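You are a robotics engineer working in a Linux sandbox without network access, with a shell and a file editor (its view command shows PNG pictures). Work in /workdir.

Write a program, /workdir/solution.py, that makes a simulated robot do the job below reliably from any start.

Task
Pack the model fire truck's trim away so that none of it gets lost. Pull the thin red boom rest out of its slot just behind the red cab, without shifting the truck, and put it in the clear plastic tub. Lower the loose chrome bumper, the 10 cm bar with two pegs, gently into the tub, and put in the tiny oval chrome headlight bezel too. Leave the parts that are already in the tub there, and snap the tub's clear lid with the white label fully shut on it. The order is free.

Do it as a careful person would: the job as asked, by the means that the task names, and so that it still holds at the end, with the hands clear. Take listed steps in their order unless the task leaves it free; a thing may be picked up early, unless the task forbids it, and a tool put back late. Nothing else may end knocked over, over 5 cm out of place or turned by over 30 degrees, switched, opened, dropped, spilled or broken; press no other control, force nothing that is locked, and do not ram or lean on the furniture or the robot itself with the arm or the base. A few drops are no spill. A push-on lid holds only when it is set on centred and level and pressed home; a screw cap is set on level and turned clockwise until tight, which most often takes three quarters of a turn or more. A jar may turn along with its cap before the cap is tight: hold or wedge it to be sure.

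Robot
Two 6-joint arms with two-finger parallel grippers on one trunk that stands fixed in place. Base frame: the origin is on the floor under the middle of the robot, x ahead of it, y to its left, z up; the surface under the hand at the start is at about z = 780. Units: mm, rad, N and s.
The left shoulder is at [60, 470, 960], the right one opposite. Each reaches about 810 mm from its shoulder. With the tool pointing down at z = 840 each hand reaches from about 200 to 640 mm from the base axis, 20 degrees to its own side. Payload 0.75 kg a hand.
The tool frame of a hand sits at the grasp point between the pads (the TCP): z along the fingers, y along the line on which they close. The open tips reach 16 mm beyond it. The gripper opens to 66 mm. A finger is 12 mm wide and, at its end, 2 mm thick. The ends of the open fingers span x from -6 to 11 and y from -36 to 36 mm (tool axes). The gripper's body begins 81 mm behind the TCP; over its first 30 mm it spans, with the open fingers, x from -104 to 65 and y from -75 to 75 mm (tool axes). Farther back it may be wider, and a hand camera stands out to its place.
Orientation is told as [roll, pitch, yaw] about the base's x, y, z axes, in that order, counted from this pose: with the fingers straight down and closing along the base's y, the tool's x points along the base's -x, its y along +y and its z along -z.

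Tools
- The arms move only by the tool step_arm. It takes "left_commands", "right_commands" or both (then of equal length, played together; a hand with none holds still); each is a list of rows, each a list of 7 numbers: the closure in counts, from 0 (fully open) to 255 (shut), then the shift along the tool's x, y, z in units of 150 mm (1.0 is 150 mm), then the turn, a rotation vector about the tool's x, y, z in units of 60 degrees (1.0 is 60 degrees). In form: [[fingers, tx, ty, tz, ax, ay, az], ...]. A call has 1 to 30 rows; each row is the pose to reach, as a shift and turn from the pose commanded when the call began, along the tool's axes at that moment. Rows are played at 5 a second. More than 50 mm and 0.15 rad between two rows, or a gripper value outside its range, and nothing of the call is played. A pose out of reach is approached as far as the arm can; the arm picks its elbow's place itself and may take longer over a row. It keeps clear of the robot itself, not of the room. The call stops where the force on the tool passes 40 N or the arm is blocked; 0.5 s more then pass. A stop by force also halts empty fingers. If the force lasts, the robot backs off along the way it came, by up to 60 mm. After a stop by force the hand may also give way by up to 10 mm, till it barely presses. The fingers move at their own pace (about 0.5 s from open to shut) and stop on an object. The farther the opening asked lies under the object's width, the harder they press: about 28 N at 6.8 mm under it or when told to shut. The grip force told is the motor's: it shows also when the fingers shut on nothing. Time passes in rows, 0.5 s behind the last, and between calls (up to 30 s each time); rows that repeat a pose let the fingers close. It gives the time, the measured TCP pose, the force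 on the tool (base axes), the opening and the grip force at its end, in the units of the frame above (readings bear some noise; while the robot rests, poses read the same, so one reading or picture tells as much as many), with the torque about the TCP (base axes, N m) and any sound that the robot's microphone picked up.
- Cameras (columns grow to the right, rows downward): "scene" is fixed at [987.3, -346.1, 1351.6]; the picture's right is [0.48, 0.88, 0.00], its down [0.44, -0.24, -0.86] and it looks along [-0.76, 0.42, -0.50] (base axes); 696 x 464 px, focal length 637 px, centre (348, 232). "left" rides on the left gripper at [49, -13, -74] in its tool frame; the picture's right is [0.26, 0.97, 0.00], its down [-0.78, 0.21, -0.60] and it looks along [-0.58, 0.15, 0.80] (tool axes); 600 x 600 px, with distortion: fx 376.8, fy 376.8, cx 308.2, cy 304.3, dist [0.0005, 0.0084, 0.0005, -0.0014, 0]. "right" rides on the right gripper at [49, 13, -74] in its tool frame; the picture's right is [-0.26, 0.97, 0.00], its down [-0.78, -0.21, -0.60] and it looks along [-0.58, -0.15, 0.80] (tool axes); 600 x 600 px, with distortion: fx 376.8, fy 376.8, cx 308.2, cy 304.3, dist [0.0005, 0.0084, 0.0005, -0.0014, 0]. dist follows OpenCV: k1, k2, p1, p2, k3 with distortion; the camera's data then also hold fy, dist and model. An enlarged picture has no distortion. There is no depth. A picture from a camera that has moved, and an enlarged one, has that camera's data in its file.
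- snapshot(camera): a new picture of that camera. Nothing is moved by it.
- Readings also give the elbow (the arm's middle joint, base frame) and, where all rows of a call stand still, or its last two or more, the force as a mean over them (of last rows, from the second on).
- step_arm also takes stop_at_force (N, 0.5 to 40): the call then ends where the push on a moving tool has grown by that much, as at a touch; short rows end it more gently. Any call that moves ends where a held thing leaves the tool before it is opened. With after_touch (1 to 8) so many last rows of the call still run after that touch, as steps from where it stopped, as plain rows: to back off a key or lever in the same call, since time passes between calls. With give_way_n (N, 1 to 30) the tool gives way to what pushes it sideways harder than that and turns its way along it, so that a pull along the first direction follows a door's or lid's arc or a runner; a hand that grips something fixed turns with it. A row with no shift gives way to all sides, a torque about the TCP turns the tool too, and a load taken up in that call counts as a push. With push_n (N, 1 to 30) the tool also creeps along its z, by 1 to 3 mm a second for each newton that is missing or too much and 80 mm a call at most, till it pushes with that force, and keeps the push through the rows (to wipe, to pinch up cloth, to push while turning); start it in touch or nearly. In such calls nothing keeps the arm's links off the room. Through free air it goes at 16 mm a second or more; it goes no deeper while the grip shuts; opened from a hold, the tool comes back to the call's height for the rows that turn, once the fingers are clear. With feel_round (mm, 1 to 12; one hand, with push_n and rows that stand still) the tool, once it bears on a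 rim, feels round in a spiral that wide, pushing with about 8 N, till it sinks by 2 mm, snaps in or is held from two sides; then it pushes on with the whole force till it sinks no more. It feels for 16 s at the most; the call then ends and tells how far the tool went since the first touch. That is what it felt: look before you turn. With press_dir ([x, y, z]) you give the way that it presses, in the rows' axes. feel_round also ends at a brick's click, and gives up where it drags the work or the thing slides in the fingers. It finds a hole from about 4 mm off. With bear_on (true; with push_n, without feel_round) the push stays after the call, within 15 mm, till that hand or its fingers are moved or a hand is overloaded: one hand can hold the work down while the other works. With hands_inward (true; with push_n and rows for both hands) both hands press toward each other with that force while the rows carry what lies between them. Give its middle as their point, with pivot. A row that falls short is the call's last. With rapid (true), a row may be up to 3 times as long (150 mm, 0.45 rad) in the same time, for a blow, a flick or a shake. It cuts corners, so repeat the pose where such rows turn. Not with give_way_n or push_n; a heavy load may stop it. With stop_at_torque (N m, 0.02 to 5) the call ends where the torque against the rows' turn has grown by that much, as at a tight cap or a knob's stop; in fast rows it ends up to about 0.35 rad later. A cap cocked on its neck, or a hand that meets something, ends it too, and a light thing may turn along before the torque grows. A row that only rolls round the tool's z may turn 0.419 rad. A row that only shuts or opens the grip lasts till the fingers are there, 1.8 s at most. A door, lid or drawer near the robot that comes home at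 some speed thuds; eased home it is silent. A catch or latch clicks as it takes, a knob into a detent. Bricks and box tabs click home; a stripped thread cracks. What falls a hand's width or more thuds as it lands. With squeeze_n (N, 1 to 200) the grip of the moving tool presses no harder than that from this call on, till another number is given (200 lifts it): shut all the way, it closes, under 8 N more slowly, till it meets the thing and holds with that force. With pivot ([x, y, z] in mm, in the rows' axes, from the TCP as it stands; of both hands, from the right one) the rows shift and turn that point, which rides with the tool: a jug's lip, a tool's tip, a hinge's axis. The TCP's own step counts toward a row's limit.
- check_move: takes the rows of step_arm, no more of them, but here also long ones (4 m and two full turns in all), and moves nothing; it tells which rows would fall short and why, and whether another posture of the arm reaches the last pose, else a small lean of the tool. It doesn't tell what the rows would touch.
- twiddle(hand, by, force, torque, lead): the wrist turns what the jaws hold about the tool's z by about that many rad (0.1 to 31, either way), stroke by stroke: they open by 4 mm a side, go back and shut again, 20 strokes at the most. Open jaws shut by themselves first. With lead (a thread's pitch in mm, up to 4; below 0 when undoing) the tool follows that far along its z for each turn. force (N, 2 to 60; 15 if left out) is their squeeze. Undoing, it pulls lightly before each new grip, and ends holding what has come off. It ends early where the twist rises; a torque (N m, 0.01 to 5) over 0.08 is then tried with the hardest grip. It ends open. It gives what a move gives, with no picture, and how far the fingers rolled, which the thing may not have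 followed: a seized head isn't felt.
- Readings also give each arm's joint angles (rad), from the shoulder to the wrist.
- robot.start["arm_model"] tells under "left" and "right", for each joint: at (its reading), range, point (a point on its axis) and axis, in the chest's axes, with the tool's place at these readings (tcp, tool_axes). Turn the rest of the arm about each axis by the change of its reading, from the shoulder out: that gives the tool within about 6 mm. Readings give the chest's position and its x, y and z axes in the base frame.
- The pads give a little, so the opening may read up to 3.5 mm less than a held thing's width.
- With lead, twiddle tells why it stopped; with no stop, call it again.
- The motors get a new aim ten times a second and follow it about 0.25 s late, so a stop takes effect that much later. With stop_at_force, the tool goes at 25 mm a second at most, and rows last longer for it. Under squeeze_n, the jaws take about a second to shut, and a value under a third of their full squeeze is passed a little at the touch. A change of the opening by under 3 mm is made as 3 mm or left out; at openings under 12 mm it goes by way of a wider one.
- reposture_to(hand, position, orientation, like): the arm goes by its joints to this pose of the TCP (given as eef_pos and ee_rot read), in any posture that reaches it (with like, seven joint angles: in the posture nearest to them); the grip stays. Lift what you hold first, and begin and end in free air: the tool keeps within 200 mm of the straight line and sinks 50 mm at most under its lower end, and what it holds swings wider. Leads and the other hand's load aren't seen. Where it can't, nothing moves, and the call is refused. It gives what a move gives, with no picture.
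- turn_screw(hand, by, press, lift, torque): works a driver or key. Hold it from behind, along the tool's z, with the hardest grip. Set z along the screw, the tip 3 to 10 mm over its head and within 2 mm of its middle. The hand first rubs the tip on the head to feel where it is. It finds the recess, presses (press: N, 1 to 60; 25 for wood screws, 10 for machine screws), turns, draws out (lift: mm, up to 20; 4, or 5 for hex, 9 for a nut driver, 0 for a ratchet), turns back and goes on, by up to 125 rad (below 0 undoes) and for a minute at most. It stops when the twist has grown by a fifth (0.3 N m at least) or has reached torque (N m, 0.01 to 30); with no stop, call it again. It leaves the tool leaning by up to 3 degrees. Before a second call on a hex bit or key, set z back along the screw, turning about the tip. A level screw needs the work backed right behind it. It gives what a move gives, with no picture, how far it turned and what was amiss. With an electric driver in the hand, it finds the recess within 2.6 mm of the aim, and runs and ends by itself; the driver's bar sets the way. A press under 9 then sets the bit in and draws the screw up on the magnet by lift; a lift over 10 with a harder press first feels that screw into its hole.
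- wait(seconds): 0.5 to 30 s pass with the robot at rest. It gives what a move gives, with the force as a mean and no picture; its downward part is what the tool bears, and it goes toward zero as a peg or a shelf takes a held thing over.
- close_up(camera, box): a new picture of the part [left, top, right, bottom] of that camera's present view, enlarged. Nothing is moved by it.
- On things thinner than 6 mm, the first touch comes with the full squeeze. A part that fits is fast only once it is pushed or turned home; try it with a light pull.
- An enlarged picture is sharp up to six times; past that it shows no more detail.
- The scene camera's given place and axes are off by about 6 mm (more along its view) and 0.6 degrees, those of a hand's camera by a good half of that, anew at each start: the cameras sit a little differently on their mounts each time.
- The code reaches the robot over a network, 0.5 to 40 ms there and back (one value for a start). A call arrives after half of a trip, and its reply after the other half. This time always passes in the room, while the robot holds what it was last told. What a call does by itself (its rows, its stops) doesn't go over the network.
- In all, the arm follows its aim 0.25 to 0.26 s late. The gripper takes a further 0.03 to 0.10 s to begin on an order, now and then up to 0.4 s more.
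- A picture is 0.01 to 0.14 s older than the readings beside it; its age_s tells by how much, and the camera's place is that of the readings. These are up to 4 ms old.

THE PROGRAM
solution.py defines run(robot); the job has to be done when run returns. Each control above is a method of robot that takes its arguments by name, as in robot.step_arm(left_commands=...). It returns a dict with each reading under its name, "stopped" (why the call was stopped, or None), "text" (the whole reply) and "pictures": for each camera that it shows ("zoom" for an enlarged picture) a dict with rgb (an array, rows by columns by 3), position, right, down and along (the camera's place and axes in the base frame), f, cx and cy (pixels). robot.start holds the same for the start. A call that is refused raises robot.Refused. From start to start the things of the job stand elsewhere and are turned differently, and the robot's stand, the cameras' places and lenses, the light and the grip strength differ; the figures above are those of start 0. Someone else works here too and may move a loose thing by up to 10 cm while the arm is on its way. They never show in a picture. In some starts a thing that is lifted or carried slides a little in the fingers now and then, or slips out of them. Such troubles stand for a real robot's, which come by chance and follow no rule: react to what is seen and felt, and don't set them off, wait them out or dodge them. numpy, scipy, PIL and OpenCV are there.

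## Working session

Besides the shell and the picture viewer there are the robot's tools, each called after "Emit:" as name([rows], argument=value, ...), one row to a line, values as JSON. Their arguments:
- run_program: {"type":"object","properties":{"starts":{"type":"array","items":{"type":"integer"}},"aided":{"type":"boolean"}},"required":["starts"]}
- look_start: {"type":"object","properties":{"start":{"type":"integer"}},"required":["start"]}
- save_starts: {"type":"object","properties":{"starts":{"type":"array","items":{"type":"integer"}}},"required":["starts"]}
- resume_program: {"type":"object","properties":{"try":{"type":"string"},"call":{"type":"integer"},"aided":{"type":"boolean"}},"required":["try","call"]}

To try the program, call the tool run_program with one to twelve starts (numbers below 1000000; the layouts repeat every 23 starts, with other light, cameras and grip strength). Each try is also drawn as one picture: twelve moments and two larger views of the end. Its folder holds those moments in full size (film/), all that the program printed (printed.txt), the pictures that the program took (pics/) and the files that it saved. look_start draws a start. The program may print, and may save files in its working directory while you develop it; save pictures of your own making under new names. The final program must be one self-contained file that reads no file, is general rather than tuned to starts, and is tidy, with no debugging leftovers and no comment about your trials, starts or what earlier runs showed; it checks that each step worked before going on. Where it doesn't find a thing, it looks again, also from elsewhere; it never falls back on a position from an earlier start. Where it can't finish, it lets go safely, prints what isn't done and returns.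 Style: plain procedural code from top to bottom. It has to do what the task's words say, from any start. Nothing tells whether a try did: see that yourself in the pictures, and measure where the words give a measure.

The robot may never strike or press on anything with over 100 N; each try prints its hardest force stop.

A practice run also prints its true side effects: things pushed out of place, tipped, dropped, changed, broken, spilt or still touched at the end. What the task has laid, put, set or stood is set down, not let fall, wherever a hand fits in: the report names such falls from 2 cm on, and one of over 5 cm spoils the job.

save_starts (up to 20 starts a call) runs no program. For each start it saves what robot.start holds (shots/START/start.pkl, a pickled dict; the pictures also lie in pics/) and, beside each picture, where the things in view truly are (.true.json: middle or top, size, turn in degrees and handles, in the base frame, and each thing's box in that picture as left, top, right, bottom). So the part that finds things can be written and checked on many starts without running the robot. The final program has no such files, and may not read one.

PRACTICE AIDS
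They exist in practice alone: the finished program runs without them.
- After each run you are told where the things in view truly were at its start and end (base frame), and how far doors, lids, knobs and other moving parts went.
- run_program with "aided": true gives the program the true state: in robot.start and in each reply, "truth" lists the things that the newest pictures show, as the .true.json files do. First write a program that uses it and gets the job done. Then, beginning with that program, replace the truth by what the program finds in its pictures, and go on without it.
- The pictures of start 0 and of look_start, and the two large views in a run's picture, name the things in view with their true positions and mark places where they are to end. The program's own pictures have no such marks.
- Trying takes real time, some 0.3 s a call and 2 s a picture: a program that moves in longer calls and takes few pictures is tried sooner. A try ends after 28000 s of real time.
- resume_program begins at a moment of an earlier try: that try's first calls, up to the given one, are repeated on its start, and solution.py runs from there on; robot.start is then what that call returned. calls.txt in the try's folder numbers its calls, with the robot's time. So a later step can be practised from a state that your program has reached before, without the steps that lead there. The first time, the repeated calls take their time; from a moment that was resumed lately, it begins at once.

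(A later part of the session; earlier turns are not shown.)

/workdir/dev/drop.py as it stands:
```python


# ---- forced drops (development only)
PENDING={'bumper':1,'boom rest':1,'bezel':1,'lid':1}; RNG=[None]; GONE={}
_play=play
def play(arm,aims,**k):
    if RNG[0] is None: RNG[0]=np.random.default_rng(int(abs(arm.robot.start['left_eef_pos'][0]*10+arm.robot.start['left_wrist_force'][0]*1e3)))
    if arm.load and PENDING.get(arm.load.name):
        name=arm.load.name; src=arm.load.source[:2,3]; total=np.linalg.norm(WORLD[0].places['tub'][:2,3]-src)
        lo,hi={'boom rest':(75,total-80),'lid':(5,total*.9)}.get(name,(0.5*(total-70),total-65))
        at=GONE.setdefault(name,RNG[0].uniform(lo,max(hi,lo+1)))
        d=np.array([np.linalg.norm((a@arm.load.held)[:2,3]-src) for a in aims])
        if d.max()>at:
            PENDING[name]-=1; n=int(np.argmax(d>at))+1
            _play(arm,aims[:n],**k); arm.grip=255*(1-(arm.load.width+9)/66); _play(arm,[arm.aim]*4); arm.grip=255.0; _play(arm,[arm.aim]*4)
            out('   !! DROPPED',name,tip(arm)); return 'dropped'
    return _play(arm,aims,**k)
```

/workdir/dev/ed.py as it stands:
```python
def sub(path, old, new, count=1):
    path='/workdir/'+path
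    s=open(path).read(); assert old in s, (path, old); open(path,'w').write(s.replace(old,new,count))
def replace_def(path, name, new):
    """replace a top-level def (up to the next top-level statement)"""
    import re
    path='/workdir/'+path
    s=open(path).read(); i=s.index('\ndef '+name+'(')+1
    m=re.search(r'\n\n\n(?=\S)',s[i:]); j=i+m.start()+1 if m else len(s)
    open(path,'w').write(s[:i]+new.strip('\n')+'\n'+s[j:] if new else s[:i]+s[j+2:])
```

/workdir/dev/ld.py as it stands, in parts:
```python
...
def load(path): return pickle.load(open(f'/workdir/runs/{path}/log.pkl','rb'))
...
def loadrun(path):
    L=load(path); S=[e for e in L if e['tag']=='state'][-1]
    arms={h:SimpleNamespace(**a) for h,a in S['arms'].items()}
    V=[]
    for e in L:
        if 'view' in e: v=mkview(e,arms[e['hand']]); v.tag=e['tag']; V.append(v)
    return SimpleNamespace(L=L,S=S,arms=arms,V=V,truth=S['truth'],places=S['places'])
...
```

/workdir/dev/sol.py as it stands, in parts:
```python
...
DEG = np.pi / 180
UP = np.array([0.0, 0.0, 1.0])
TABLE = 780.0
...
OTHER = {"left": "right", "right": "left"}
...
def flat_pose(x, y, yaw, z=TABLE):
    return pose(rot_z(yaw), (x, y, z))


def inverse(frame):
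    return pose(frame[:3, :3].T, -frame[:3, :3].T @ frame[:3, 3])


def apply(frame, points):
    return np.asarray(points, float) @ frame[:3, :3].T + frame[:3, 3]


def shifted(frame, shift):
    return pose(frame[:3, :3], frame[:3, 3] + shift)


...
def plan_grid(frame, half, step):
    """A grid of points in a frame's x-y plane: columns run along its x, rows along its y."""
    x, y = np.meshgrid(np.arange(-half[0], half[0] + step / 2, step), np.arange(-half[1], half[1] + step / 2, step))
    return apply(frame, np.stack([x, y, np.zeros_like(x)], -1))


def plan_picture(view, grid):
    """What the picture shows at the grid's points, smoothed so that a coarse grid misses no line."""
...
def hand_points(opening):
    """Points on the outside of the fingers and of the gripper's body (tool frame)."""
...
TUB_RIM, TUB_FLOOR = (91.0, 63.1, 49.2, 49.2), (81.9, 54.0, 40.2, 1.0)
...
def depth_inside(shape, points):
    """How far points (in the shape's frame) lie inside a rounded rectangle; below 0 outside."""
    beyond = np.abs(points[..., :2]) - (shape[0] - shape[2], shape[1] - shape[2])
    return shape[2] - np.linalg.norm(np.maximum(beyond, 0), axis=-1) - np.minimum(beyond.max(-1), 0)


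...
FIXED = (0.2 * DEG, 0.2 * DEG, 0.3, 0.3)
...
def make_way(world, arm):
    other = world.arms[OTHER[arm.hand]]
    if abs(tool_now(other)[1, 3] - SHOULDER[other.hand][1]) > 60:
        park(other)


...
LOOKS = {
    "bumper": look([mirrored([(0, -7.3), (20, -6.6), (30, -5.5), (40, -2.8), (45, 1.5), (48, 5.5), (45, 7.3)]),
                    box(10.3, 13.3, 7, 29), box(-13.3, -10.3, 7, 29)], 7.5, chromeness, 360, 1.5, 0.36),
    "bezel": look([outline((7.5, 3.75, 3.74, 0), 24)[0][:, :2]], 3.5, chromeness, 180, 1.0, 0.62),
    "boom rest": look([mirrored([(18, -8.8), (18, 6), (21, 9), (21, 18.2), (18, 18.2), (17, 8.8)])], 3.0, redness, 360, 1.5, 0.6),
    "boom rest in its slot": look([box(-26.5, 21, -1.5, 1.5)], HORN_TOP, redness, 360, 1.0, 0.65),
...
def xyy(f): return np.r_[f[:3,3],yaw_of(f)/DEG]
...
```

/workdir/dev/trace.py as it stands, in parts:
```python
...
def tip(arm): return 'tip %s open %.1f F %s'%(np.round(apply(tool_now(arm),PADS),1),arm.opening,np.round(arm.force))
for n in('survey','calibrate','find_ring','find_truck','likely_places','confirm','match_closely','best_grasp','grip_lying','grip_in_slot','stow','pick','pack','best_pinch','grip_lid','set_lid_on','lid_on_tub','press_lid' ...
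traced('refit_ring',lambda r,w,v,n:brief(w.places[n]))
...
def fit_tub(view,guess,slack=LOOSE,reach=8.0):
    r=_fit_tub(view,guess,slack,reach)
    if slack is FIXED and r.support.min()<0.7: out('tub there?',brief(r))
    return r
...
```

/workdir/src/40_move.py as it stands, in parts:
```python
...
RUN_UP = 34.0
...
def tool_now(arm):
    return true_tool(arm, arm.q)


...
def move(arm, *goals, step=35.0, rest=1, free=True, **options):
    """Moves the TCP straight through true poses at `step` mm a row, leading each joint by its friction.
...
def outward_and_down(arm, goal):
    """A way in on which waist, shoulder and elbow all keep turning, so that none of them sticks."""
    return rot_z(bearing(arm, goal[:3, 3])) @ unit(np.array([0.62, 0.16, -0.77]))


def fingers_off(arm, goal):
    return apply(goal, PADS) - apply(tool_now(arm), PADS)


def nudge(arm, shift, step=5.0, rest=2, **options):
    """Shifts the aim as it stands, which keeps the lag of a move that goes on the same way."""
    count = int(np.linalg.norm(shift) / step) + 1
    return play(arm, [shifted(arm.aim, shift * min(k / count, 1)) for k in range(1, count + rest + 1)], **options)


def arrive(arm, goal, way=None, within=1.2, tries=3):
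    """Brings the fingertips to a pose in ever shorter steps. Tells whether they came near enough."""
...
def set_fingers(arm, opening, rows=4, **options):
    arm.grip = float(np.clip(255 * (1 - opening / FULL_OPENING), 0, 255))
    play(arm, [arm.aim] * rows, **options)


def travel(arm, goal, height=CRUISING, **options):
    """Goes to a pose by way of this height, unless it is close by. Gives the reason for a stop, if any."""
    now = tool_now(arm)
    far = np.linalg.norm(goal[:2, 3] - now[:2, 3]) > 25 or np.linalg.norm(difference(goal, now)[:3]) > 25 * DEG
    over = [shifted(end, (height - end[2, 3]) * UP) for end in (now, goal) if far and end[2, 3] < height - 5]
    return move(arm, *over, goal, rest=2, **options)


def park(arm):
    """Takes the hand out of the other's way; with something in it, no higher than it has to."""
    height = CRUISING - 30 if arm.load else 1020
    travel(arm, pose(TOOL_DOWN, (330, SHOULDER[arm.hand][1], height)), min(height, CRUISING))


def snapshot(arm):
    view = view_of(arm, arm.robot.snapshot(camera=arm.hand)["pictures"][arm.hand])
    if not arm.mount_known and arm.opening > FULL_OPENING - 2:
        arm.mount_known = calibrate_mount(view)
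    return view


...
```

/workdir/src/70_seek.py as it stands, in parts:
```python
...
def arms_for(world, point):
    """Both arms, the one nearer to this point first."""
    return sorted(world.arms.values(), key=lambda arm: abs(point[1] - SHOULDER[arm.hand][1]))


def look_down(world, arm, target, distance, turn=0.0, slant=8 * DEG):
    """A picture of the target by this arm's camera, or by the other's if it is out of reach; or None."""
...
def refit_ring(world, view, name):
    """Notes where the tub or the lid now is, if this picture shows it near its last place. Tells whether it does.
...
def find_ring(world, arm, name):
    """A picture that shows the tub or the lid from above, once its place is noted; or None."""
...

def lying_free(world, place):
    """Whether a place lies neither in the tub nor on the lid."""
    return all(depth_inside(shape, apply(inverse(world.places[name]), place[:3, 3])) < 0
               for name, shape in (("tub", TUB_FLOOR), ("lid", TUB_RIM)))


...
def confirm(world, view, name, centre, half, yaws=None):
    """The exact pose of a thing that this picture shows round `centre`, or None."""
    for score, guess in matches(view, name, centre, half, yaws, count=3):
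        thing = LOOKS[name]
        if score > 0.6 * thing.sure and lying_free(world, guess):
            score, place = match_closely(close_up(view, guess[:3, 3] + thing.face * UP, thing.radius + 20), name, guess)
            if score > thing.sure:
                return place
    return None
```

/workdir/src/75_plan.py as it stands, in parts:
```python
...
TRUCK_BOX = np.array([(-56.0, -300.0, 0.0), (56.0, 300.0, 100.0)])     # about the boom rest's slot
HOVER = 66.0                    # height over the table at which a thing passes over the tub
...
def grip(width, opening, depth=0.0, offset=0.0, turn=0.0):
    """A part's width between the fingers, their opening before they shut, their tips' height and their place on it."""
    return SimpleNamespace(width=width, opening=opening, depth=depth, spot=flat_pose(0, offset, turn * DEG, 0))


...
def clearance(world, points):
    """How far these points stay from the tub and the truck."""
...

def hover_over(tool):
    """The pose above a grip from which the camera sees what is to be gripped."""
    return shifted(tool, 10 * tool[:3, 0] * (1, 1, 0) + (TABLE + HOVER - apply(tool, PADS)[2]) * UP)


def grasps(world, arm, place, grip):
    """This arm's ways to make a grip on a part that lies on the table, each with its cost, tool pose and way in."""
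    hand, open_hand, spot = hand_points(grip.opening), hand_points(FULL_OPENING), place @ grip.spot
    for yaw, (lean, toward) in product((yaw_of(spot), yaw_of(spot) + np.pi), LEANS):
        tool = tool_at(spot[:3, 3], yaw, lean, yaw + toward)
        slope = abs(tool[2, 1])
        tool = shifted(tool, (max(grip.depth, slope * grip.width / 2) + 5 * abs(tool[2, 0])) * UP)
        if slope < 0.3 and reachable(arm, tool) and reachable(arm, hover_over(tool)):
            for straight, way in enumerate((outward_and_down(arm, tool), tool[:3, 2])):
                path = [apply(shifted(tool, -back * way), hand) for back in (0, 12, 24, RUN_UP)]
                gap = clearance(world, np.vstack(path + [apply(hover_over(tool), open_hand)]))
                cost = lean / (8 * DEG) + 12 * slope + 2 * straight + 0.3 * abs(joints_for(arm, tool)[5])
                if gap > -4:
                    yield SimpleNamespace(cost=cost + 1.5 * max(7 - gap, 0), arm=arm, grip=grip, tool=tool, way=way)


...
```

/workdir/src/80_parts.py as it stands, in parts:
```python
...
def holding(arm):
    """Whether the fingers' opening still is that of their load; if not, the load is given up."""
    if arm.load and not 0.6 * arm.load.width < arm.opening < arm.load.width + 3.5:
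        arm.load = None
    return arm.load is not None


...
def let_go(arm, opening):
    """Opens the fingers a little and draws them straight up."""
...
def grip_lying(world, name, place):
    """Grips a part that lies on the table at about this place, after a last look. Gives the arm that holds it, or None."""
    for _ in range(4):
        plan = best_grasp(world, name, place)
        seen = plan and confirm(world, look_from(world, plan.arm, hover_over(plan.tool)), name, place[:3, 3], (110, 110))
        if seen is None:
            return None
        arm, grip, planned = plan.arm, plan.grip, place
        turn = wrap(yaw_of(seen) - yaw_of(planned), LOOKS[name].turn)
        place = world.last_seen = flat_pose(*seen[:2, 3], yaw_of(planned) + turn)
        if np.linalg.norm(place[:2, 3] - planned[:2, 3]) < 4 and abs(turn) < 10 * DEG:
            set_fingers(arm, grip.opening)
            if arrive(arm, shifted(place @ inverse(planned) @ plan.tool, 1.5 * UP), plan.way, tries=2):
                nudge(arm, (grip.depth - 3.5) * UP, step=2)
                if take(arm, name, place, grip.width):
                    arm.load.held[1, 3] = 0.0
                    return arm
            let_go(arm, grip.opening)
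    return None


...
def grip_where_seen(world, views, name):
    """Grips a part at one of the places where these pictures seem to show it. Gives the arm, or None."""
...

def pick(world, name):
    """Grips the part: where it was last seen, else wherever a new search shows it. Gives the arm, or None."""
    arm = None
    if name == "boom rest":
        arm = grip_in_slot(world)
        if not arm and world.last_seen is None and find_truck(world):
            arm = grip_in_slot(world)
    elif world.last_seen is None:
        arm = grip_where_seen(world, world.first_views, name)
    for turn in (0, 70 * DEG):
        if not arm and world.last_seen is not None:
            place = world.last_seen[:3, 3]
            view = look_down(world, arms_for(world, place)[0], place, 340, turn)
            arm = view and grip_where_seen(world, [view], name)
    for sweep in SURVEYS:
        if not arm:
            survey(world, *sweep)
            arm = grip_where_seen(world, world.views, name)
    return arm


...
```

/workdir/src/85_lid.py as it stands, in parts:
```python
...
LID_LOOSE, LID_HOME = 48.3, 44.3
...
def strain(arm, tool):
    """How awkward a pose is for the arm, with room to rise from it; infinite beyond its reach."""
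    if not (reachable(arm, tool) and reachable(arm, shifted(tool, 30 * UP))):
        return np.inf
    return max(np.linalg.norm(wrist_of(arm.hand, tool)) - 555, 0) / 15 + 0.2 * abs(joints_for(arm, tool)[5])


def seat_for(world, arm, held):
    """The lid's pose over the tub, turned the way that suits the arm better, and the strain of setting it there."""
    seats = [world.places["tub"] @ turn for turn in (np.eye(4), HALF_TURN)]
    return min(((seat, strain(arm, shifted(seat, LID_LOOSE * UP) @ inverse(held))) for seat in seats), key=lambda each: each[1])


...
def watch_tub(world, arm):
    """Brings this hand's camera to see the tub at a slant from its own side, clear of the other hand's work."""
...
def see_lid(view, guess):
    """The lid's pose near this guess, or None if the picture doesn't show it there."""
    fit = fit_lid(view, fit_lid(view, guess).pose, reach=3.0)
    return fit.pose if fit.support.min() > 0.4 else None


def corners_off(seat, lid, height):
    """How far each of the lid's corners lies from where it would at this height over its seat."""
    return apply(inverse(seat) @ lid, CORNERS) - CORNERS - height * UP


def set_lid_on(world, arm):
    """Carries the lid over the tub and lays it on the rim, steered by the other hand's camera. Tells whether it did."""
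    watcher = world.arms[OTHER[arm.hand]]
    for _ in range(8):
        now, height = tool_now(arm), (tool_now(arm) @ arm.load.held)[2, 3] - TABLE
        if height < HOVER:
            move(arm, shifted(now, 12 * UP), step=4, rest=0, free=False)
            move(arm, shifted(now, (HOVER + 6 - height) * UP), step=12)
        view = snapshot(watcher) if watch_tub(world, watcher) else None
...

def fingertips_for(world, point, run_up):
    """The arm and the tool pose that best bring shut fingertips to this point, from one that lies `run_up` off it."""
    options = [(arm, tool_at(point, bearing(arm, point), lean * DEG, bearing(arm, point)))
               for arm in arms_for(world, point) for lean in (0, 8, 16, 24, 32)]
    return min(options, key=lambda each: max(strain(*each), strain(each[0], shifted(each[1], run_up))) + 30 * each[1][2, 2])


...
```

View /workdir/dev/m1.png

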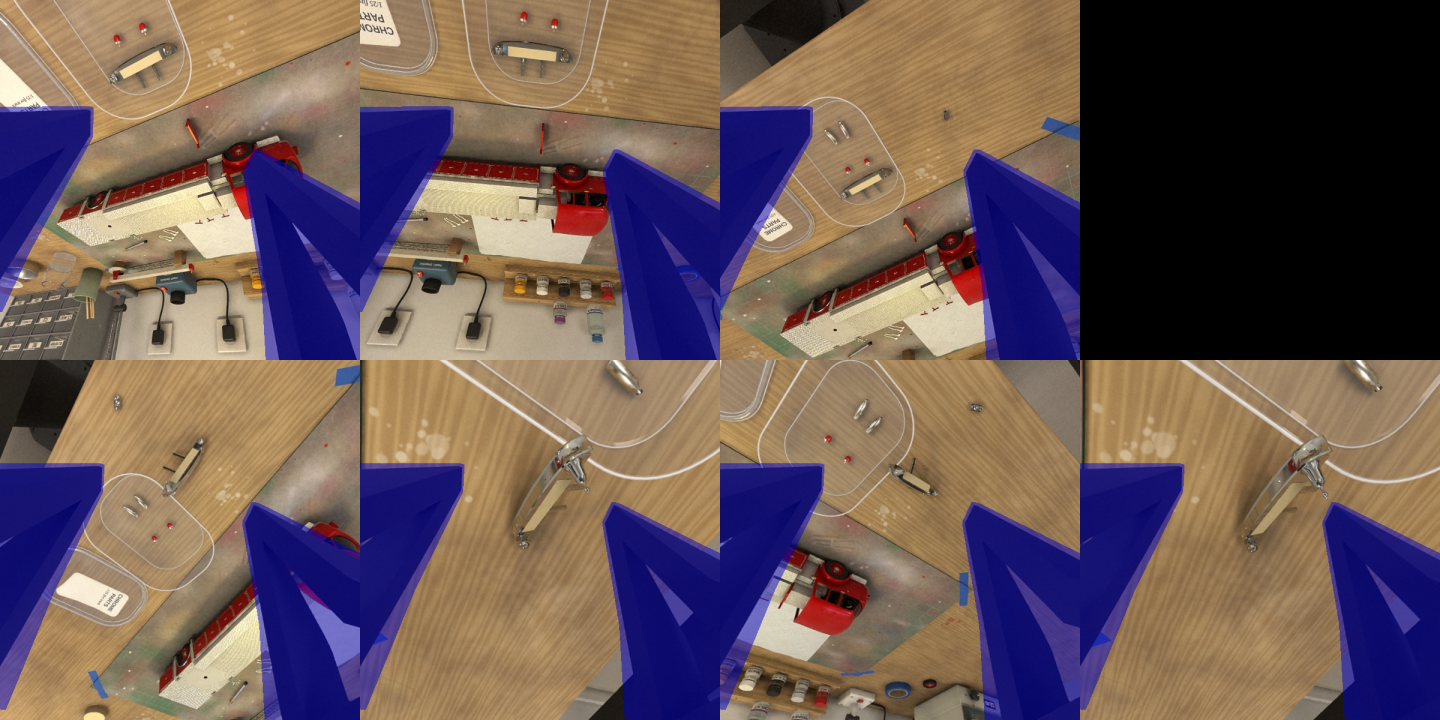

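```bash
cd /workdir; cat > /tmp/e5.py <<'EOF'
import sys; sys.path.insert(0,'dev')
from ed import *
replace_def('src/40_move.py','arrive','''def arrive(arm, goal, way=None, within=1.2, tries=3, short=0.0):
    """Brings the fingertips to a pose in ever shorter steps. Tells whether they came near enough.

    A surface may hold them up by `short` mm."""
    way = outward_and_down(arm, goal) if way is None else way
    for _ in range(tries):
        if (move(arm, shifted(goal, -RUN_UP * way), step=25) or move(arm, shifted(goal, -20 * way), step=5, rest=2)
                or any(nudge(arm, share * fingers_off(arm, goal)) for share in (0.45, 0.55, 1.0))):
            return False
        off = fingers_off(arm, goal)
        miss = np.linalg.norm(off + np.clip(-off[2], 0, short) * UP)
        if miss < within:
            break
    return bool(miss < within + 1.5)
''')
sub('src/80_parts.py','''            if arrive(arm, shifted(place @ inverse(planned) @ plan.tool, 1.5 * UP), plan.way, tries=2):
                nudge(arm, (grip.depth - 3.5) * UP, step=2)
''','''            tool = place @ inverse(planned) @ plan.tool
            if arrive(arm, shifted(tool, 1.5 * UP), plan.way, tries=2, short=4.0):
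                nudge(arm, (fingers_off(arm, tool)[2] + grip.depth - 2) * UP, step=2)
''')
sub('src/75_plan.py','def grasps(world, arm, place, grip):','def grasps(world, arm, name, place, grip):')
sub('src/80_parts.py','grasps(world, arm, place, grip)','grasps(world, arm, name, place, grip)')
sub('src/75_plan.py','if slope < 0.3 and reachable','if slope * grip.width < 0.55 * LOOKS[name].face and reachable')
# move fingertips_for to the planning section
import re
s=open('src/85_lid.py').read()
def cut(name):
    global s
    i=s.index('\ndef '+name+'(')+1; j=s.index('\n\n\n',i)+3; d=s[i:j]; s=s[:i]+s[j:]; return d
a=cut('strain'); b=cut('fingertips_for'); open('src/85_lid.py','w').write(s)
sub('src/75_plan.py','def hover_over(',a+b+'def hover_over(')
replace_def('src/70_seek.py','lying_free','''def lying_free(world, points):
    """Whether these points lie neither in the tub nor on the lid."""
    tub, lid = (apply(inverse(world.places[name]), points) for name in ("tub", "lid"))
    return (depth_inside(TUB_FLOOR, tub) < 0) & (depth_inside(TUB_RIM, lid) < 0)
''')
sub('src/70_seek.py','lying_free(world, place)','lying_free(world, place[:3, 3])')
sub('src/70_seek.py','lying_free(world, guess)','lying_free(world, guess[:3, 3])')
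sub('src/80_parts.py','def pick(world, name):','''def stray_patch(world, view, name):
    """The pose of the largest patch of the part's colour near its last place and in front of the truck; or None."""
    grid = plan_grid(shifted(world.last_seen, 12 * UP), (120, 120), 1.0)
    shown = ndimage.binary_closing(np.nan_to_num(LOOKS[name].cue(plan_picture(view, grid), 1.0)) > 0.5, iterations=2)
    shown &= lying_free(world, grid) & (apply(inverse(world.truck), grid)[..., 0] < TRUCK_BOX[0, 0])
    labels, count = ndimage.label(ndimage.binary_opening(shown))
    points = max((grid[labels == k] for k in range(1, count + 1)), key=len, default=())
    if len(points) < 80:
        return None
    length = np.linalg.eigh(np.cov(points[:, :2].T))[1][:, 1]
    return flat_pose(*points[:, :2].mean(0), np.arctan2(length[1], length[0]))


def lay_flat(world, place):
    """Sweeps shut fingers across a part that has come to stand on edge or to lean on the tub."""
    for along, side in product((0, 12, -12, 24, -24, 36, -36), (1, -1)):
        stroke = 80 * side * place[:3, 1]
        arm, tool = fingertips_for(world, apply(place, (along, -30 * side, 10)), stroke)
        fingers = np.vstack([apply(shifted(tool, share * stroke), hand_points(0.0)) for share in np.linspace(0, 1, 9)])
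        if np.isfinite(strain(arm, tool)) and clearance(world, fingers) > 1:
            make_way(world, arm)
            travel(arm, shifted(tool, HOVER * UP))
            set_fingers(arm, 0.0)
            move(arm, tool, shifted(tool, stroke), shifted(tool, stroke + HOVER * UP), step=8)
            return


def pick(world, name):''')
sub('src/80_parts.py','''    for turn in (0, 70 * DEG):
        if not arm and world.last_seen is not None:
            place = world.last_seen[:3, 3]
            view = look_down(world, arms_for(world, place)[0], place, 340, turn)
            arm = view and grip_where_seen(world, [view], name)
''','''    for turn in (0, 70, -70, 0):
        if not arm and world.last_seen is not None:
            place = world.last_seen[:3, 3]
            view = look_down(world, arms_for(world, place)[0], place, 340, turn * DEG)
            arm = view and grip_where_seen(world, [view], name)
            patch = stray_patch(world, view, name) if view and turn and not arm else None
            if patch is not None:
                lay_flat(world, patch)
''')
replace_def('src/85_lid.py','set_lid_on','''def carry_lid(world, arm):
    """Lifts the lid and brings it over the tub. Tells whether it is then held there."""
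    now, height = tool_now(arm), (tool_now(arm) @ arm.load.held)[2, 3] - TABLE
    seat, effort = seat_for(world, arm, arm.load.held)
    if not np.isfinite(effort):
        return False
    if height < HOVER:
        move(arm, shifted(now, 12 * UP), step=4, rest=0, free=False)
        move(arm, shifted(now, (HOVER + 6 - height) * UP), step=12)
    if holding(arm):
        move(arm, shifted(seat, (HOVER + 6) * UP) @ inverse(arm.load.held), step=20, rest=2)
    return holding(arm)


def set_lid_on(world, arm):
    """Lays the lid on the tub's rim, steered by the other hand's camera. Tells whether it did."""
    watcher = world.arms[OTHER[arm.hand]]
    for _ in range(6):
        if not (holding(arm) and carry_lid(world, arm) and watch_tub(world, watcher)):
            return False
        view = snapshot(watcher)
        lid = see_lid(view, tool_now(arm) @ arm.load.held)
        if lid is not None:
            arm.load.held = inverse(tool_now(arm)) @ lid
        if not refit_ring(world, view, "tub"):
            if not find_ring(world, watcher, "tub"):
                return False
            park(watcher)
            continue
        seat = seat_for(world, arm, arm.load.held)[0]
        if lid is None or np.abs(corners_off(seat, lid, HOVER + 6)).max() > 12:
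            watch_tub(world, watcher)
            continue
        arrive(arm, shifted(seat, (LID_LOOSE + 1.5) * UP) @ inverse(arm.load.held), tries=1)
        view = snapshot(watcher)
        lid = see_lid(view, tool_now(arm) @ arm.load.held) if holding(arm) else None
        if (lid is not None and np.abs(corners_off(seat, lid, LID_LOOSE)[:, :2]).max() < 2.2
                and fit_tub(view, seat, FIXED, 2.0).support.max() > 0.35):
            nudge(arm, -3.0 * UP, step=1.5)
            let_go(arm, arm.load.release)
            world.places["lid"] = lid
            return True
    return False
''')
sub('dev/trace.py',"'tub_in_place','tub_off_from_afar'","'tub_in_place','stray_patch','lay_flat','carry_lid','tub_off_from_afar'")
EOF
python3 /tmp/e5.py; dev/build.sh trace.py drop.py; cd dev; cat > t37.py <<'EOF'
from ld import *
for run,name,idx,last,tub,truck in (('030_start15','boom rest',(1,2),(520,101),flat_pose(380,80,0),flat_pose(635,106,0)),('030_start16','bumper',(0,1),(396,100),flat_pose(405,12,171*DEG),flat_pose(640,57,0))):
    R=loadrun(run); V=[v for v in R.V if v.tag=='pick']
    w=SimpleNamespace(arms=R.arms,places=dict(tub=tub,lid=flat_pose(380,-100 if '15' in run else -150,0)),truck=truck,last_seen=flat_pose(*last,0))
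    for i in idx:
        p=stray_patch(w,V[i],name); print(run,i,p if p is None else xyy(p))
EOF
python3 t37.py
```

```text
1799 solution.py
030_start15 1 None
030_start15 2 [ 541.87  100.82  780.   -179.04]
030_start16 0 [390.17 114.73 780.    90.58]
030_start16 1 [393.52 119.34 780.    93.49]
```

Emit:
run_program(starts=[15,16,17,19], aided=true)

```text
start 15: the program ran to its end; ended at 640 s after 350 calls; force stops 0; side effects: bumper was dropped, not set down; picture: runs/031_start15/film.png
truly, at the start (base frame, mm): boom rest middle [638.0, 103.0, 854.0], turned -89.0 degrees; parts tub middle [380.0, 80.0, 805.0], turned -90.0 degrees; chrome bumper middle [430.0, 211.0, 792.0], turned 122.0 degrees; headlight bezel middle [354.0, 263.0, 782.0], turned -174.0 degrees; tub lid middle [380.0, -100.0, 783.0], turned -90.0 degrees; model extinguisher middle [337.0, 75.0, 785.0], turned -84.0 degrees; model extinguisher middle [339.0, 97.0, 785.0], turned -94.0 degrees; roof beacon middle [395.0, 68.0, 786.0], turned -94.0 degrees; roof beacon middle [397.0, 100.0, 786.0], turned -94.0 degrees; magnifier head middle [652.0, 318.0, 1254.0], turned to -0.0 degrees (shut -15.0, open 60.0); truck cab middle [637.0, 178.0, 841.0], turned -89.0 degrees; front left wheel middle [595.0, 154.0, 804.0], turned to -0.0 degrees (shut 0.0, open 360.0); rear left wheel middle [608.0, -125.0, 804.0], turned to -0.0 degrees (shut 0.0, open 360.0); model fire truck middle [640.0, 1.0, 824.0], turned -89.0 degrees
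truly, at the end (base frame, mm): boom rest middle [432.0, 91.0, 783.0], turned -90.0 degrees; parts tub middle [380.0, 84.0, 805.0], turned -91.0 degrees; chrome bumper middle [400.0, 171.0, 794.0], turned -78.0 degrees; headlight bezel middle [358.0, 55.0, 783.0], turned -91.0 degrees; wax tin middle [555.0, -430.0, 787.0], turned -90.0 degrees; dusting brush middle [507.0, -634.0, 785.0], turned -89.0 degrees; cement brush middle [545.0, -611.0, 783.0], turned -92.0 degrees; wide paint brush middle [580.0, -612.0, 784.0], turned -86.0 degrees; fine paint brush middle [612.0, -611.0, 783.0], turned -89.0 degrees; mixing cup middle [670.0, -520.0, 801.0], turned -90.0 degrees; magnifier head middle [652.0, 318.0, 1254.0], turned to -0.0 degrees (shut -15.0, open 60.0); tub lid middle [380.0, 84.0, 828.0], turned -91.0 degrees; model extinguisher middle [339.0, 100.0, 785.0], turned -95.0 degrees; roof beacon middle [397.0, 103.0, 786.0], turned -95.0 degrees; mixing cup middle [695.0, -590.0, 801.0], turned -90.0 degrees; truck cab middle [637.0, 179.0, 841.0], turned -89.0 degrees
truly, parts that move: magnifier head turns from -15 (shut) to 60 (open) degrees: -0 at the start, -0 to -0 on the way, -0 at the end; front left wheel turns from 0 (shut) to 360 (open) degrees: -0 at the start, -0.1 to 5.5 on the way, -0.1 at the end; rear left wheel turns from 0 (shut) to 360 (open) degrees: -0 at the start, -0 to 0.1 on the way, 0.1 at the end; clothes peg leg turns from 0 (shut) to 14 (open) degrees: -0 at the start, -0 to -0 on the way, -0 at the end; clothes peg leg turns from 0 (shut) to 14 (open) degrees: -0 at the start, -0 to -0 on the way, -0 at the end; clothes peg leg turns from 0 (shut) to 14 (open) degrees: -0 at the start, -0 to -0 on the way, -0 at the end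; front right wheel turns from 0 (shut) to 360 (open) degrees: -0.1 at the start, -0.1 to -0.1 on the way, -0.1 at the end; clothes peg leg turns from 0 (shut) to 14 (open) degrees: -0 at the start, -0 to -0 on the way, -0 at the end
Not done: bumper
  69   140s      !! DROPPED bumper tip [430.4 171.  848. ] open 0.0 F [-3.  4.  2.]
 157   322s       !! DROPPED boom rest tip [520.2 102.6 902.4] open 0.0 F [ 8. -9. -5.]
 228   436s      !! DROPPED bezel tip [356.8 187.5 845. ] open 0.0 F [-12.   9.   0.]
 282   525s       !! DROPPED lid tip [379.7 105.5 854.8] open 0.0 F [ 3. -5. -6.]
 343   624s        !! stopped None ['heard: snap']

start 16: the program ran to its end; ended at 894 s after 495 calls; force stops 0; side effects: boom rest was dropped, not set down; bumper was dropped, not set down; bezel was dropped, not set down; boom rest was let fall 7 cm into its place; chrome bumper was let fall 5 cm into its place; headlight bezel was let fall 6 cm into its place; picture: runs/031_start16/film.png
truly, at the start (base frame, mm): boom rest middle [638.0, 53.0, 854.0], turned -89.0 degrees; parts tub middle [401.0, 11.0, 805.0], turned -99.0 degrees; chrome bumper middle [297.0, 230.0, 792.0], turned 147.0 degrees; headlight bezel middle [273.0, 124.0, 782.0], turned -63.0 degrees; model extinguisher middle [358.0, 13.0, 785.0], turned -93.0 degrees; model extinguisher middle [363.0, 34.0, 785.0], turned -103.0 degrees; tub lid middle [380.0, -150.0, 783.0], turned -90.0 degrees; roof beacon middle [414.0, -3.0, 786.0], turned -103.0 degrees; roof beacon middle [421.0, 28.0, 786.0], turned -103.0 degrees; truck cab middle [637.0, 128.0, 841.0], turned -89.0 degrees; model fire truck middle [640.0, -49.0, 824.0], turned -89.0 degrees; rear left wheel middle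 [608.0, -175.0, 804.0], turned to -0.0 degrees (shut 0.0, open 360.0); front left wheel middle [595.0, 104.0, 804.0], turned to -0.0 degrees (shut 0.0, open 360.0)
truly, at the end (base frame, mm): boom rest middle [557.0, 21.0, 785.0], turned 12.0 degrees; parts tub middle [399.0, 13.0, 805.0], turned -99.0 degrees; chrome bumper middle [395.0, 113.0, 799.0], turned -15.0 degrees; headlight bezel middle [339.0, 34.0, 783.0], turned -88.0 degrees; clothes peg leg middle [521.0, 590.0, 790.0], turned to -0.0 degrees (shut 0.0, open 14.0); wax tin middle [555.0, -480.0, 787.0], turned -90.0 degrees; clothes peg leg middle [550.0, 590.0, 790.0], turned to -0.0 degrees (shut 0.0, open 14.0); clothes peg middle [550.0, 585.0, 784.0], turned -87.0 degrees; clothes peg leg middle [579.0, 590.0, 790.0], turned to -0.0 degrees (shut 0.0, open 14.0); clothes peg middle [580.0, 585.0, 784.0], turned -79.0 degrees; cement brush middle [545.0, -661.0, 783.0], turned -92.0 degrees; dusting brush middle [507.0, -684.0, 785.0], turned -89.0 degrees; wide paint brush middle [580.0, -662.0, 784.0], turned -86.0 degrees; fine paint brush middle [612.0, -661.0, 783.0], turned -89.0 degrees; mixing cup middle [670.0, -570.0, 801.0], turned -90.0 degrees
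truly, parts that move: rear left wheel turns from 0 (shut) to 360 (open) degrees: -0 at the start, -7.3 to -0 on the way, -7.3 at the end; front left wheel turns from 0 (shut) to 360 (open) degrees: -0 at the start, -7.3 to -0 on the way, -7.3 at the end; clothes peg leg turns from 0 (shut) to 14 (open) degrees: -0 at the start, -0 to -0 on the way, -0 at the end; clothes peg leg turns from 0 (shut) to 14 (open) degrees: -0 at the start, -0 to -0 on the way, -0 at the end; clothes peg leg turns from 0 (shut) to 14 (open) degrees: -0 at the start, -0 to -0 on the way, -0 at the end; clothes peg leg turns from 0 (shut) to 14 (open) degrees: -0 at the start, -0 to -0 on the way, -0 at the end; front right wheel turns from 0 (shut) to 360 (open) degrees: -7.3 at the start, -7.3 to -7.3 on the way, -7.3 at the end
Not done: bumper, boom rest
 open 0.0 F [-6.  5.  2.]
 162   346s      !! DROPPED boom rest tip [492.9  35.7 889. ] open 0.0 F [-2.  2. -4.]
 241   483s      !! DROPPED bezel tip [345.3  31.9 846.2] open 0.0 F [-6.  9.  0.]
 410   739s       !! stopped stopped in row 7 (right hand): the held thing left the tool; the commanded pose is now the measured one []
 427   768s       !! DROPPED lid tip [394.2 -79.6 855.6] open 0.0 F [-3. -1. -1.]
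 441   792s       !! stopped stopped in row 3 (right hand): the held thing left the tool; the commanded pose is now the measured one []
 488   877s        !! stopped None ['heard: snap']

start 17: the program ran to its end; ended at 778 s after 442 calls; force stops 0; side effects: parts tub was pushed out of place; picture: runs/031_start17/film.png
truly, at the start (base frame, mm): boom rest middle [638.0, 53.0, 854.0], turned -89.0 degrees; parts tub middle [406.0, 29.0, 805.0], turned 109.0 degrees; chrome bumper middle [379.0, 268.0, 792.0], turned 99.0 degrees; headlight bezel middle [351.0, 145.0, 782.0], turned 109.0 degrees; roof beacon middle [396.0, 5.0, 786.0], turned 105.0 degrees; tub lid middle [380.0, -150.0, 783.0], turned -90.0 degrees; roof beacon middle [388.0, 36.0, 786.0], turned 105.0 degrees; model extinguisher middle [451.0, 26.0, 785.0], turned 105.0 degrees; model extinguisher middle [445.0, 48.0, 785.0], turned 115.0 degrees; magnifier head middle [652.0, 268.0, 1254.0], turned to -0.0 degrees (shut -15.0, open 60.0); rear left wheel middle [608.0, -175.0, 804.0], turned to -0.0 degrees (shut 0.0, open 360.0); model fire truck middle [640.0, -49.0, 824.0], turned -89.0 degrees; front left wheel middle [595.0, 104.0, 804.0], turned to -0.0 degrees (shut 0.0, open 360.0); truck cab middle [637.0, 128.0, 841.0], turned -89.0 degrees
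truly, at the end (base frame, mm): boom rest middle [427.0, -15.0, 783.0], turned -170.0 degrees; parts tub middle [409.0, -49.0, 805.0], turned 99.0 degrees; chrome bumper middle [370.0, -57.0, 794.0], turned 44.0 degrees; headlight bezel middle [387.0, -32.0, 783.0], turned -148.0 degrees; wax tin middle [555.0, -480.0, 787.0], turned -90.0 degrees; clothes peg leg middle [521.0, 590.0, 790.0], turned to -0.0 degrees (shut 0.0, open 14.0); clothes peg middle [520.0, 585.0, 784.0], turned -95.0 degrees; clothes peg leg middle [550.0, 590.0, 790.0], turned to -0.0 degrees (shut 0.0, open 14.0); clothes peg middle [550.0, 585.0, 784.0], turned -87.0 degrees; clothes peg leg middle [579.0, 590.0, 790.0], turned to -0.0 degrees (shut 0.0, open 14.0); clothes peg middle [580.0, 585.0, 784.0], turned -79.0 degrees; cement brush middle [545.0, -661.0, 783.0], turned -92.0 degrees; dusting brush middle [507.0, -684.0, 785.0], turned -89.0 degrees; wide paint brush middle [580.0, -662.0, 784.0], turned -86.0 degrees; fine paint brush middle [612.0, -661.0, 783.0], turned -89.0 degrees; mixing cup middle [670.0, -570.0, 801.0], turned -90.0 degrees
truly, parts that move: magnifier head turns from -15 (shut) to 60 (open) degrees: -0 at the start, -0 to -0 on the way, -0 at the end; rear left wheel turns from 0 (shut) to 360 (open) degrees: -0 at the start, -0 to 5.6 on the way, 5.6 at the end; front left wheel turns from 0 (shut) to 360 (open) degrees: -0 at the start, -0 to 5.6 on the way, 5.6 at the end; clothes peg leg turns from 0 (shut) to 14 (open) degrees: -0 at the start, -0 to -0 on the way, -0 at the end; clothes peg leg turns from 0 (shut) to 14 (open) degrees: -0 at the start, -0 to -0 on the way, -0 at the end; front right wheel turns from 0 (shut) to 360 (open) degrees: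 -0 at the start, -0 to 5.6 on the way, 5.6 at the end; clothes peg leg turns from 0 (shut) to 14 (open) degrees: -0 at the start, -0 to -0 on the way, -0 at the end; clothes peg leg turns from 0 (shut) to 14 (open) degrees: -0 at the start, -0 to -0 on the way, -0 at the end
The trim is in the tub and the lid is shut.
  68   137s      !! DROPPED bumper tip [373.9 122.7 846.7] open 0.0 F [-5.  6.  1.]
 122   223s      !! DROPPED boom rest tip [489.3  54.6 896.5] open 0.0 F [-8.  9. -3.]
 232   408s      !! DROPPED bezel tip [365.2 119.7 847.2] open 0.0 F [-10.  13.  -0.]
 309   539s       !! DROPPED lid tip [ 383.9 -234.2  851.9] open 0.0 F [-2. -2. -2.]
 435   761s        !! stopped None ['heard: snap']

start 19: the program ran to its end; ended at 1247 s after 677 calls; force stops 3, the hardest at 40 N; side effects: chrome bumper was let fall 3 cm into its place; headlight bezel was let fall 5 cm into its place; picture: runs/031_start19/film.png
truly, at the start (base frame, mm): boom rest middle [638.0, 54.0, 854.0], turned -89.0 degrees; parts tub middle [371.0, 11.0, 805.0], turned -78.0 degrees; chrome bumper middle [396.0, 298.0, 792.0], turned -129.0 degrees; headlight bezel middle [247.0, 54.0, 782.0], turned -160.0 degrees; roof beacon middle [383.0, 34.0, 786.0], turned -82.0 degrees; model extinguisher middle [327.0, 19.0, 785.0], turned -82.0 degrees; roof beacon middle [388.0, 2.0, 786.0], turned -82.0 degrees; model extinguisher middle [330.0, -3.0, 785.0], turned -72.0 degrees; tub lid middle [380.0, -150.0, 783.0], turned -90.0 degrees; truck cab middle [637.0, 128.0, 841.0], turned -89.0 degrees; front left wheel middle [595.0, 104.0, 804.0], turned to -0.0 degrees (shut 0.0, open 360.0); model fire truck middle [640.0, -49.0, 824.0], turned -89.0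 degrees; rear left wheel middle [608.0, -175.0, 804.0], turned to -0.0 degrees (shut 0.0, open 360.0)
truly, at the end (base frame, mm): boom rest middle [425.0, 25.0, 783.0], turned 77.0 degrees; parts tub middle [372.0, 37.0, 805.0], turned -74.0 degrees; chrome bumper middle [402.0, 90.0, 812.0], turned 179.0 degrees; headlight bezel middle [423.0, 59.0, 785.0], turned -46.0 degrees; wax tin middle [555.0, -480.0, 787.0], turned -90.0 degrees; clothes peg leg middle [520.0, 590.0, 790.0], turned to -0.0 degrees (shut 0.0, open 14.0); clothes peg middle [520.0, 585.0, 784.0], turned -95.0 degrees; clothes peg leg middle [550.0, 590.0, 790.0], turned to -0.0 degrees (shut 0.0, open 14.0); clothes peg middle [550.0, 585.0, 784.0], turned -87.0 degrees; cement brush middle [545.0, -661.0, 783.0], turned -92.0 degrees; clothes peg leg middle [579.0, 590.0, 790.0], turned to -0.0 degrees (shut 0.0, open 14.0); dusting brush middle [507.0, -684.0, 785.0], turned -89.0 degrees; clothes peg middle [580.0, 585.0, 784.0], turned -79.0 degrees; wide paint brush middle [580.0, -662.0, 784.0], turned -86.0 degrees; mixing cup middle [670.0, -570.0, 801.0], turned -90.0 degrees; fine paint brush middle [612.0, -661.0, 783.0], turned -89.0 degrees
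truly, parts that move: front left wheel turns from 0 (shut) to 360 (open) degrees: -0 at the start, -0 to 5.6 on the way, 1.7 at the end; rear left wheel turns from 0 (shut) to 360 (open) degrees: -0 at the start, -0 to 1.7 on the way, 1.7 at the end; clothes peg leg turns from 0 (shut) to 14 (open) degrees: -0 at the start, -0 to -0 on the way, -0 at the end; clothes peg leg turns from 0 (shut) to 14 (open) degrees: -0 at the start, -0 to -0 on the way, -0 at the end; clothes peg leg turns from 0 (shut) to 14 (open) degrees: -0 at the start, -0 to -0 on the way, -0 at the end; front right wheel turns from 0 (shut) to 360 (open) degrees: 5.7 at the start, 5.7 to 5.7 on the way, 5.7 at the end
Not done: lid
eft the tool; the commanded pose is now the measured one []
 420   783s       !! DROPPED lid tip [ 371.8 -154.   852.8] open 0.0 F [ -8. -10.  -0.]
 616  1130s        !! stopped stopped in row 5 (left hand): the force on the tool passed its limit at 40 N (the readings are from after the stop); the
 651  1194s        !! stopped stopped in row 5 (left hand): the force on the tool passed its limit at 40 N (the readings are from after the stop); the
 673  1238s        !! stopped stopped in row 5 (left hand): the force on the tool passed its limit at 40 N (the readings are from after the stop); the
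```

```bash
cd /workdir; wc -l src/*.py; cat dev/build.sh; ls runs | tail -20; python3 dev/digest.py 031 | head -150
```

```text
  138 src/10_geom.py
  130 src/20_view.py
   54 src/25_hand.py
  129 src/30_rim.py
  210 src/40_move.py
  152 src/50_calib.py
  113 src/60_parts.py
  119 src/70_seek.py
  119 src/75_plan.py
  255 src/80_parts.py
  200 src/85_lid.py
   39 src/90_main.py
 1658 total
#!/bin/bash
# usage: build.sh [experiment.py ...]
cd /workdir
if [ -n "$1" ]; then (cat src/*.py dev/devlog.py; for f in "$@"; do cat dev/$f; done) > solution.py; else cat src/*.py > solution.py; fi
cat src/*.py dev/devlog.py > dev/sol.py
python3 -m py_compile solution.py && wc -l solution.py
027_start10
027_start11
027_start6
027_start7
027_start8
027_start9
028_start12
028_start13
028_start14
028_start15
029_start12
029_start14
030_start15
030_start16
030_start17
030_start18
031_start15
031_start16
031_start17
031_start19
031_start15 cal@ ['39'] bot.86 bur.59 bot.86 bot.41 bot.48 bot.91 bel.78 bel.74
   take lbu:14.2 lbo:2.3 lbo:16.8 lbe:6.9 lbe:6.9 lli:7.6 lli:7.6 | afar +-++++++++ | TTTTTT insp TTTT
    DROP@69 stow!69 SURVEY@96 SURVEY@110 SURVEY@124 pack!136 DROP@157 stow!157 DROP@228 stow!228 DROP@282 SETF SETT [4.6 3.3 5.7 4.4] NUDGE [1.5 2. 1.5 2.1] P19T [0.3 0.8 0.2 0.7]
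031_start16 cal@ ['37'] bot.89 bur.60 bur.27 bur.27 bot.90 bot.46 bel.79 bel.56 bel.49 bel.10 bel.44 bel.46 bel.35 bel.50 bel.17 bel.55 bel.10 bel.49 bel.22 bel.55 bel.48 bel.14 bel.54 bel.35 bel.26 bel.48 bel.10 bel.35 bel.43 bel.57 bel.58 bel.51 bel.57 bel.12 bel.48 bel.50 bel.51 bel.13 bel.10 bel.50 bel.27 bel.59 bel.59 bel.39 bel.60 bel.52 bel.15 bel.48 bel.63 bel.10 bel.53
   take lbu:14.1 lbo:2.3 lbe:6.5 rli:7.6 rli:7.6 rli:7.6 rli:7.6 | afar +++++++ | TTT insp TTTT
    DROP@68 stow!68 SURVEY@97 SURVEY@114 SURVEY@131 pack!139 DROP@162 stow!162 SURVEY@189 SURVEY@203 SURVEY@217 pack!225 DROP@241 stow!241 SURVEY@310 SURVEY@339 SURVEY@369 SLIP@410 SETF DROP@427 SETF SLIP@441 SETF SETT [1.8 2.2 1.8 2.2] P22T [0.6 1.1 0.6 1. ]
031_start17 cal@ ['37'] bot.88 bur.57 bur.59 bot.88 bot.40 bot.56 bot.49 bot.43 bot.52 bot.49 bot.51 bot.52 bot.49 bot.48 bot.51 bot.49 bot.43 bot.62 bel.79 bel.78 bel.72
   take lbu:14.1 lbu:14.1 lbo:2.4 lbo:16.8 lbe:6.6 lbe:4.5 rli:7.8 rli:7.8 rli:7.8 | afar ++++++++++++++++ | TTTTTTTTFTT insp TTTTT
    DROP@68 stow!68 DROP@122 stow!122 SURVEY@178 DROP@232 stow!232 DROP@309 SETF SETT [8. 8.5 3.5 4. ] NUDGE None SETT [9.2 8.4 4.7 3.9] NUDGE [4.5 5.1 1.9 2.5] NUDGE [1.8 2.1 1.9 2.2] P25T [0.3 0.6 0.2 0.5]
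031_start19 cal@ ['37'] bot.88 bur.59 bot.89 bot.47 bot.39 bot.81 bel.69 bel.47 bel.33 bel.54 bel.35 bel.13 bel.11 bel.49 bel.47 bel.44 bel.24 bel.35 bel.30 bel.44 bel.49 bel.45 bel.32 bel.52 bel.43 bel.44 bel.44 bel.51 bel.33 bel.28 bel.45 bel.59 bel.60 bel.45 bel.10 bel.44 bel.41 bel.50 bel.45 bel.44
   take lbu:14.1 lbo:2.6 rbo:16.6 lbe:6.7 rli:7.7 rli:7.7 rli:7.7 rli:7.7 rli:7.7 rli:7.7 | afar +++++-+++ | TTTTT insp TTTT
    DROP@69 stow!69 SURVEY@92 SURVEY@106 SURVEY@120 DROP@149 stow!149 DROP@237 stow!237 REACH@273 REACH@293 SURVEY@322 SURVEY@346 SURVEY@372 SLIP@403 SETF DROP@420 SETF SETT None SETT [5.6 7.2 5.9 7.5] NUDGE [9.1 8.6 6.4 5.9] NUDGE [3.5 5.6 2. 4.2] SETT [4.6 5.7 4.5 5.5] SETT [3.7 8.3 4. 8.6] NUDGE [5.1 4.9 4.9 4.7] FSTOP@616 P25F [3.7 5.8 3.2 5.3] NUDGE [5.3 5. 5.3 5. ] FSTOP@651 P31F [4.5 5.2 4.4 5.1] FSTOP@673 P25F
```

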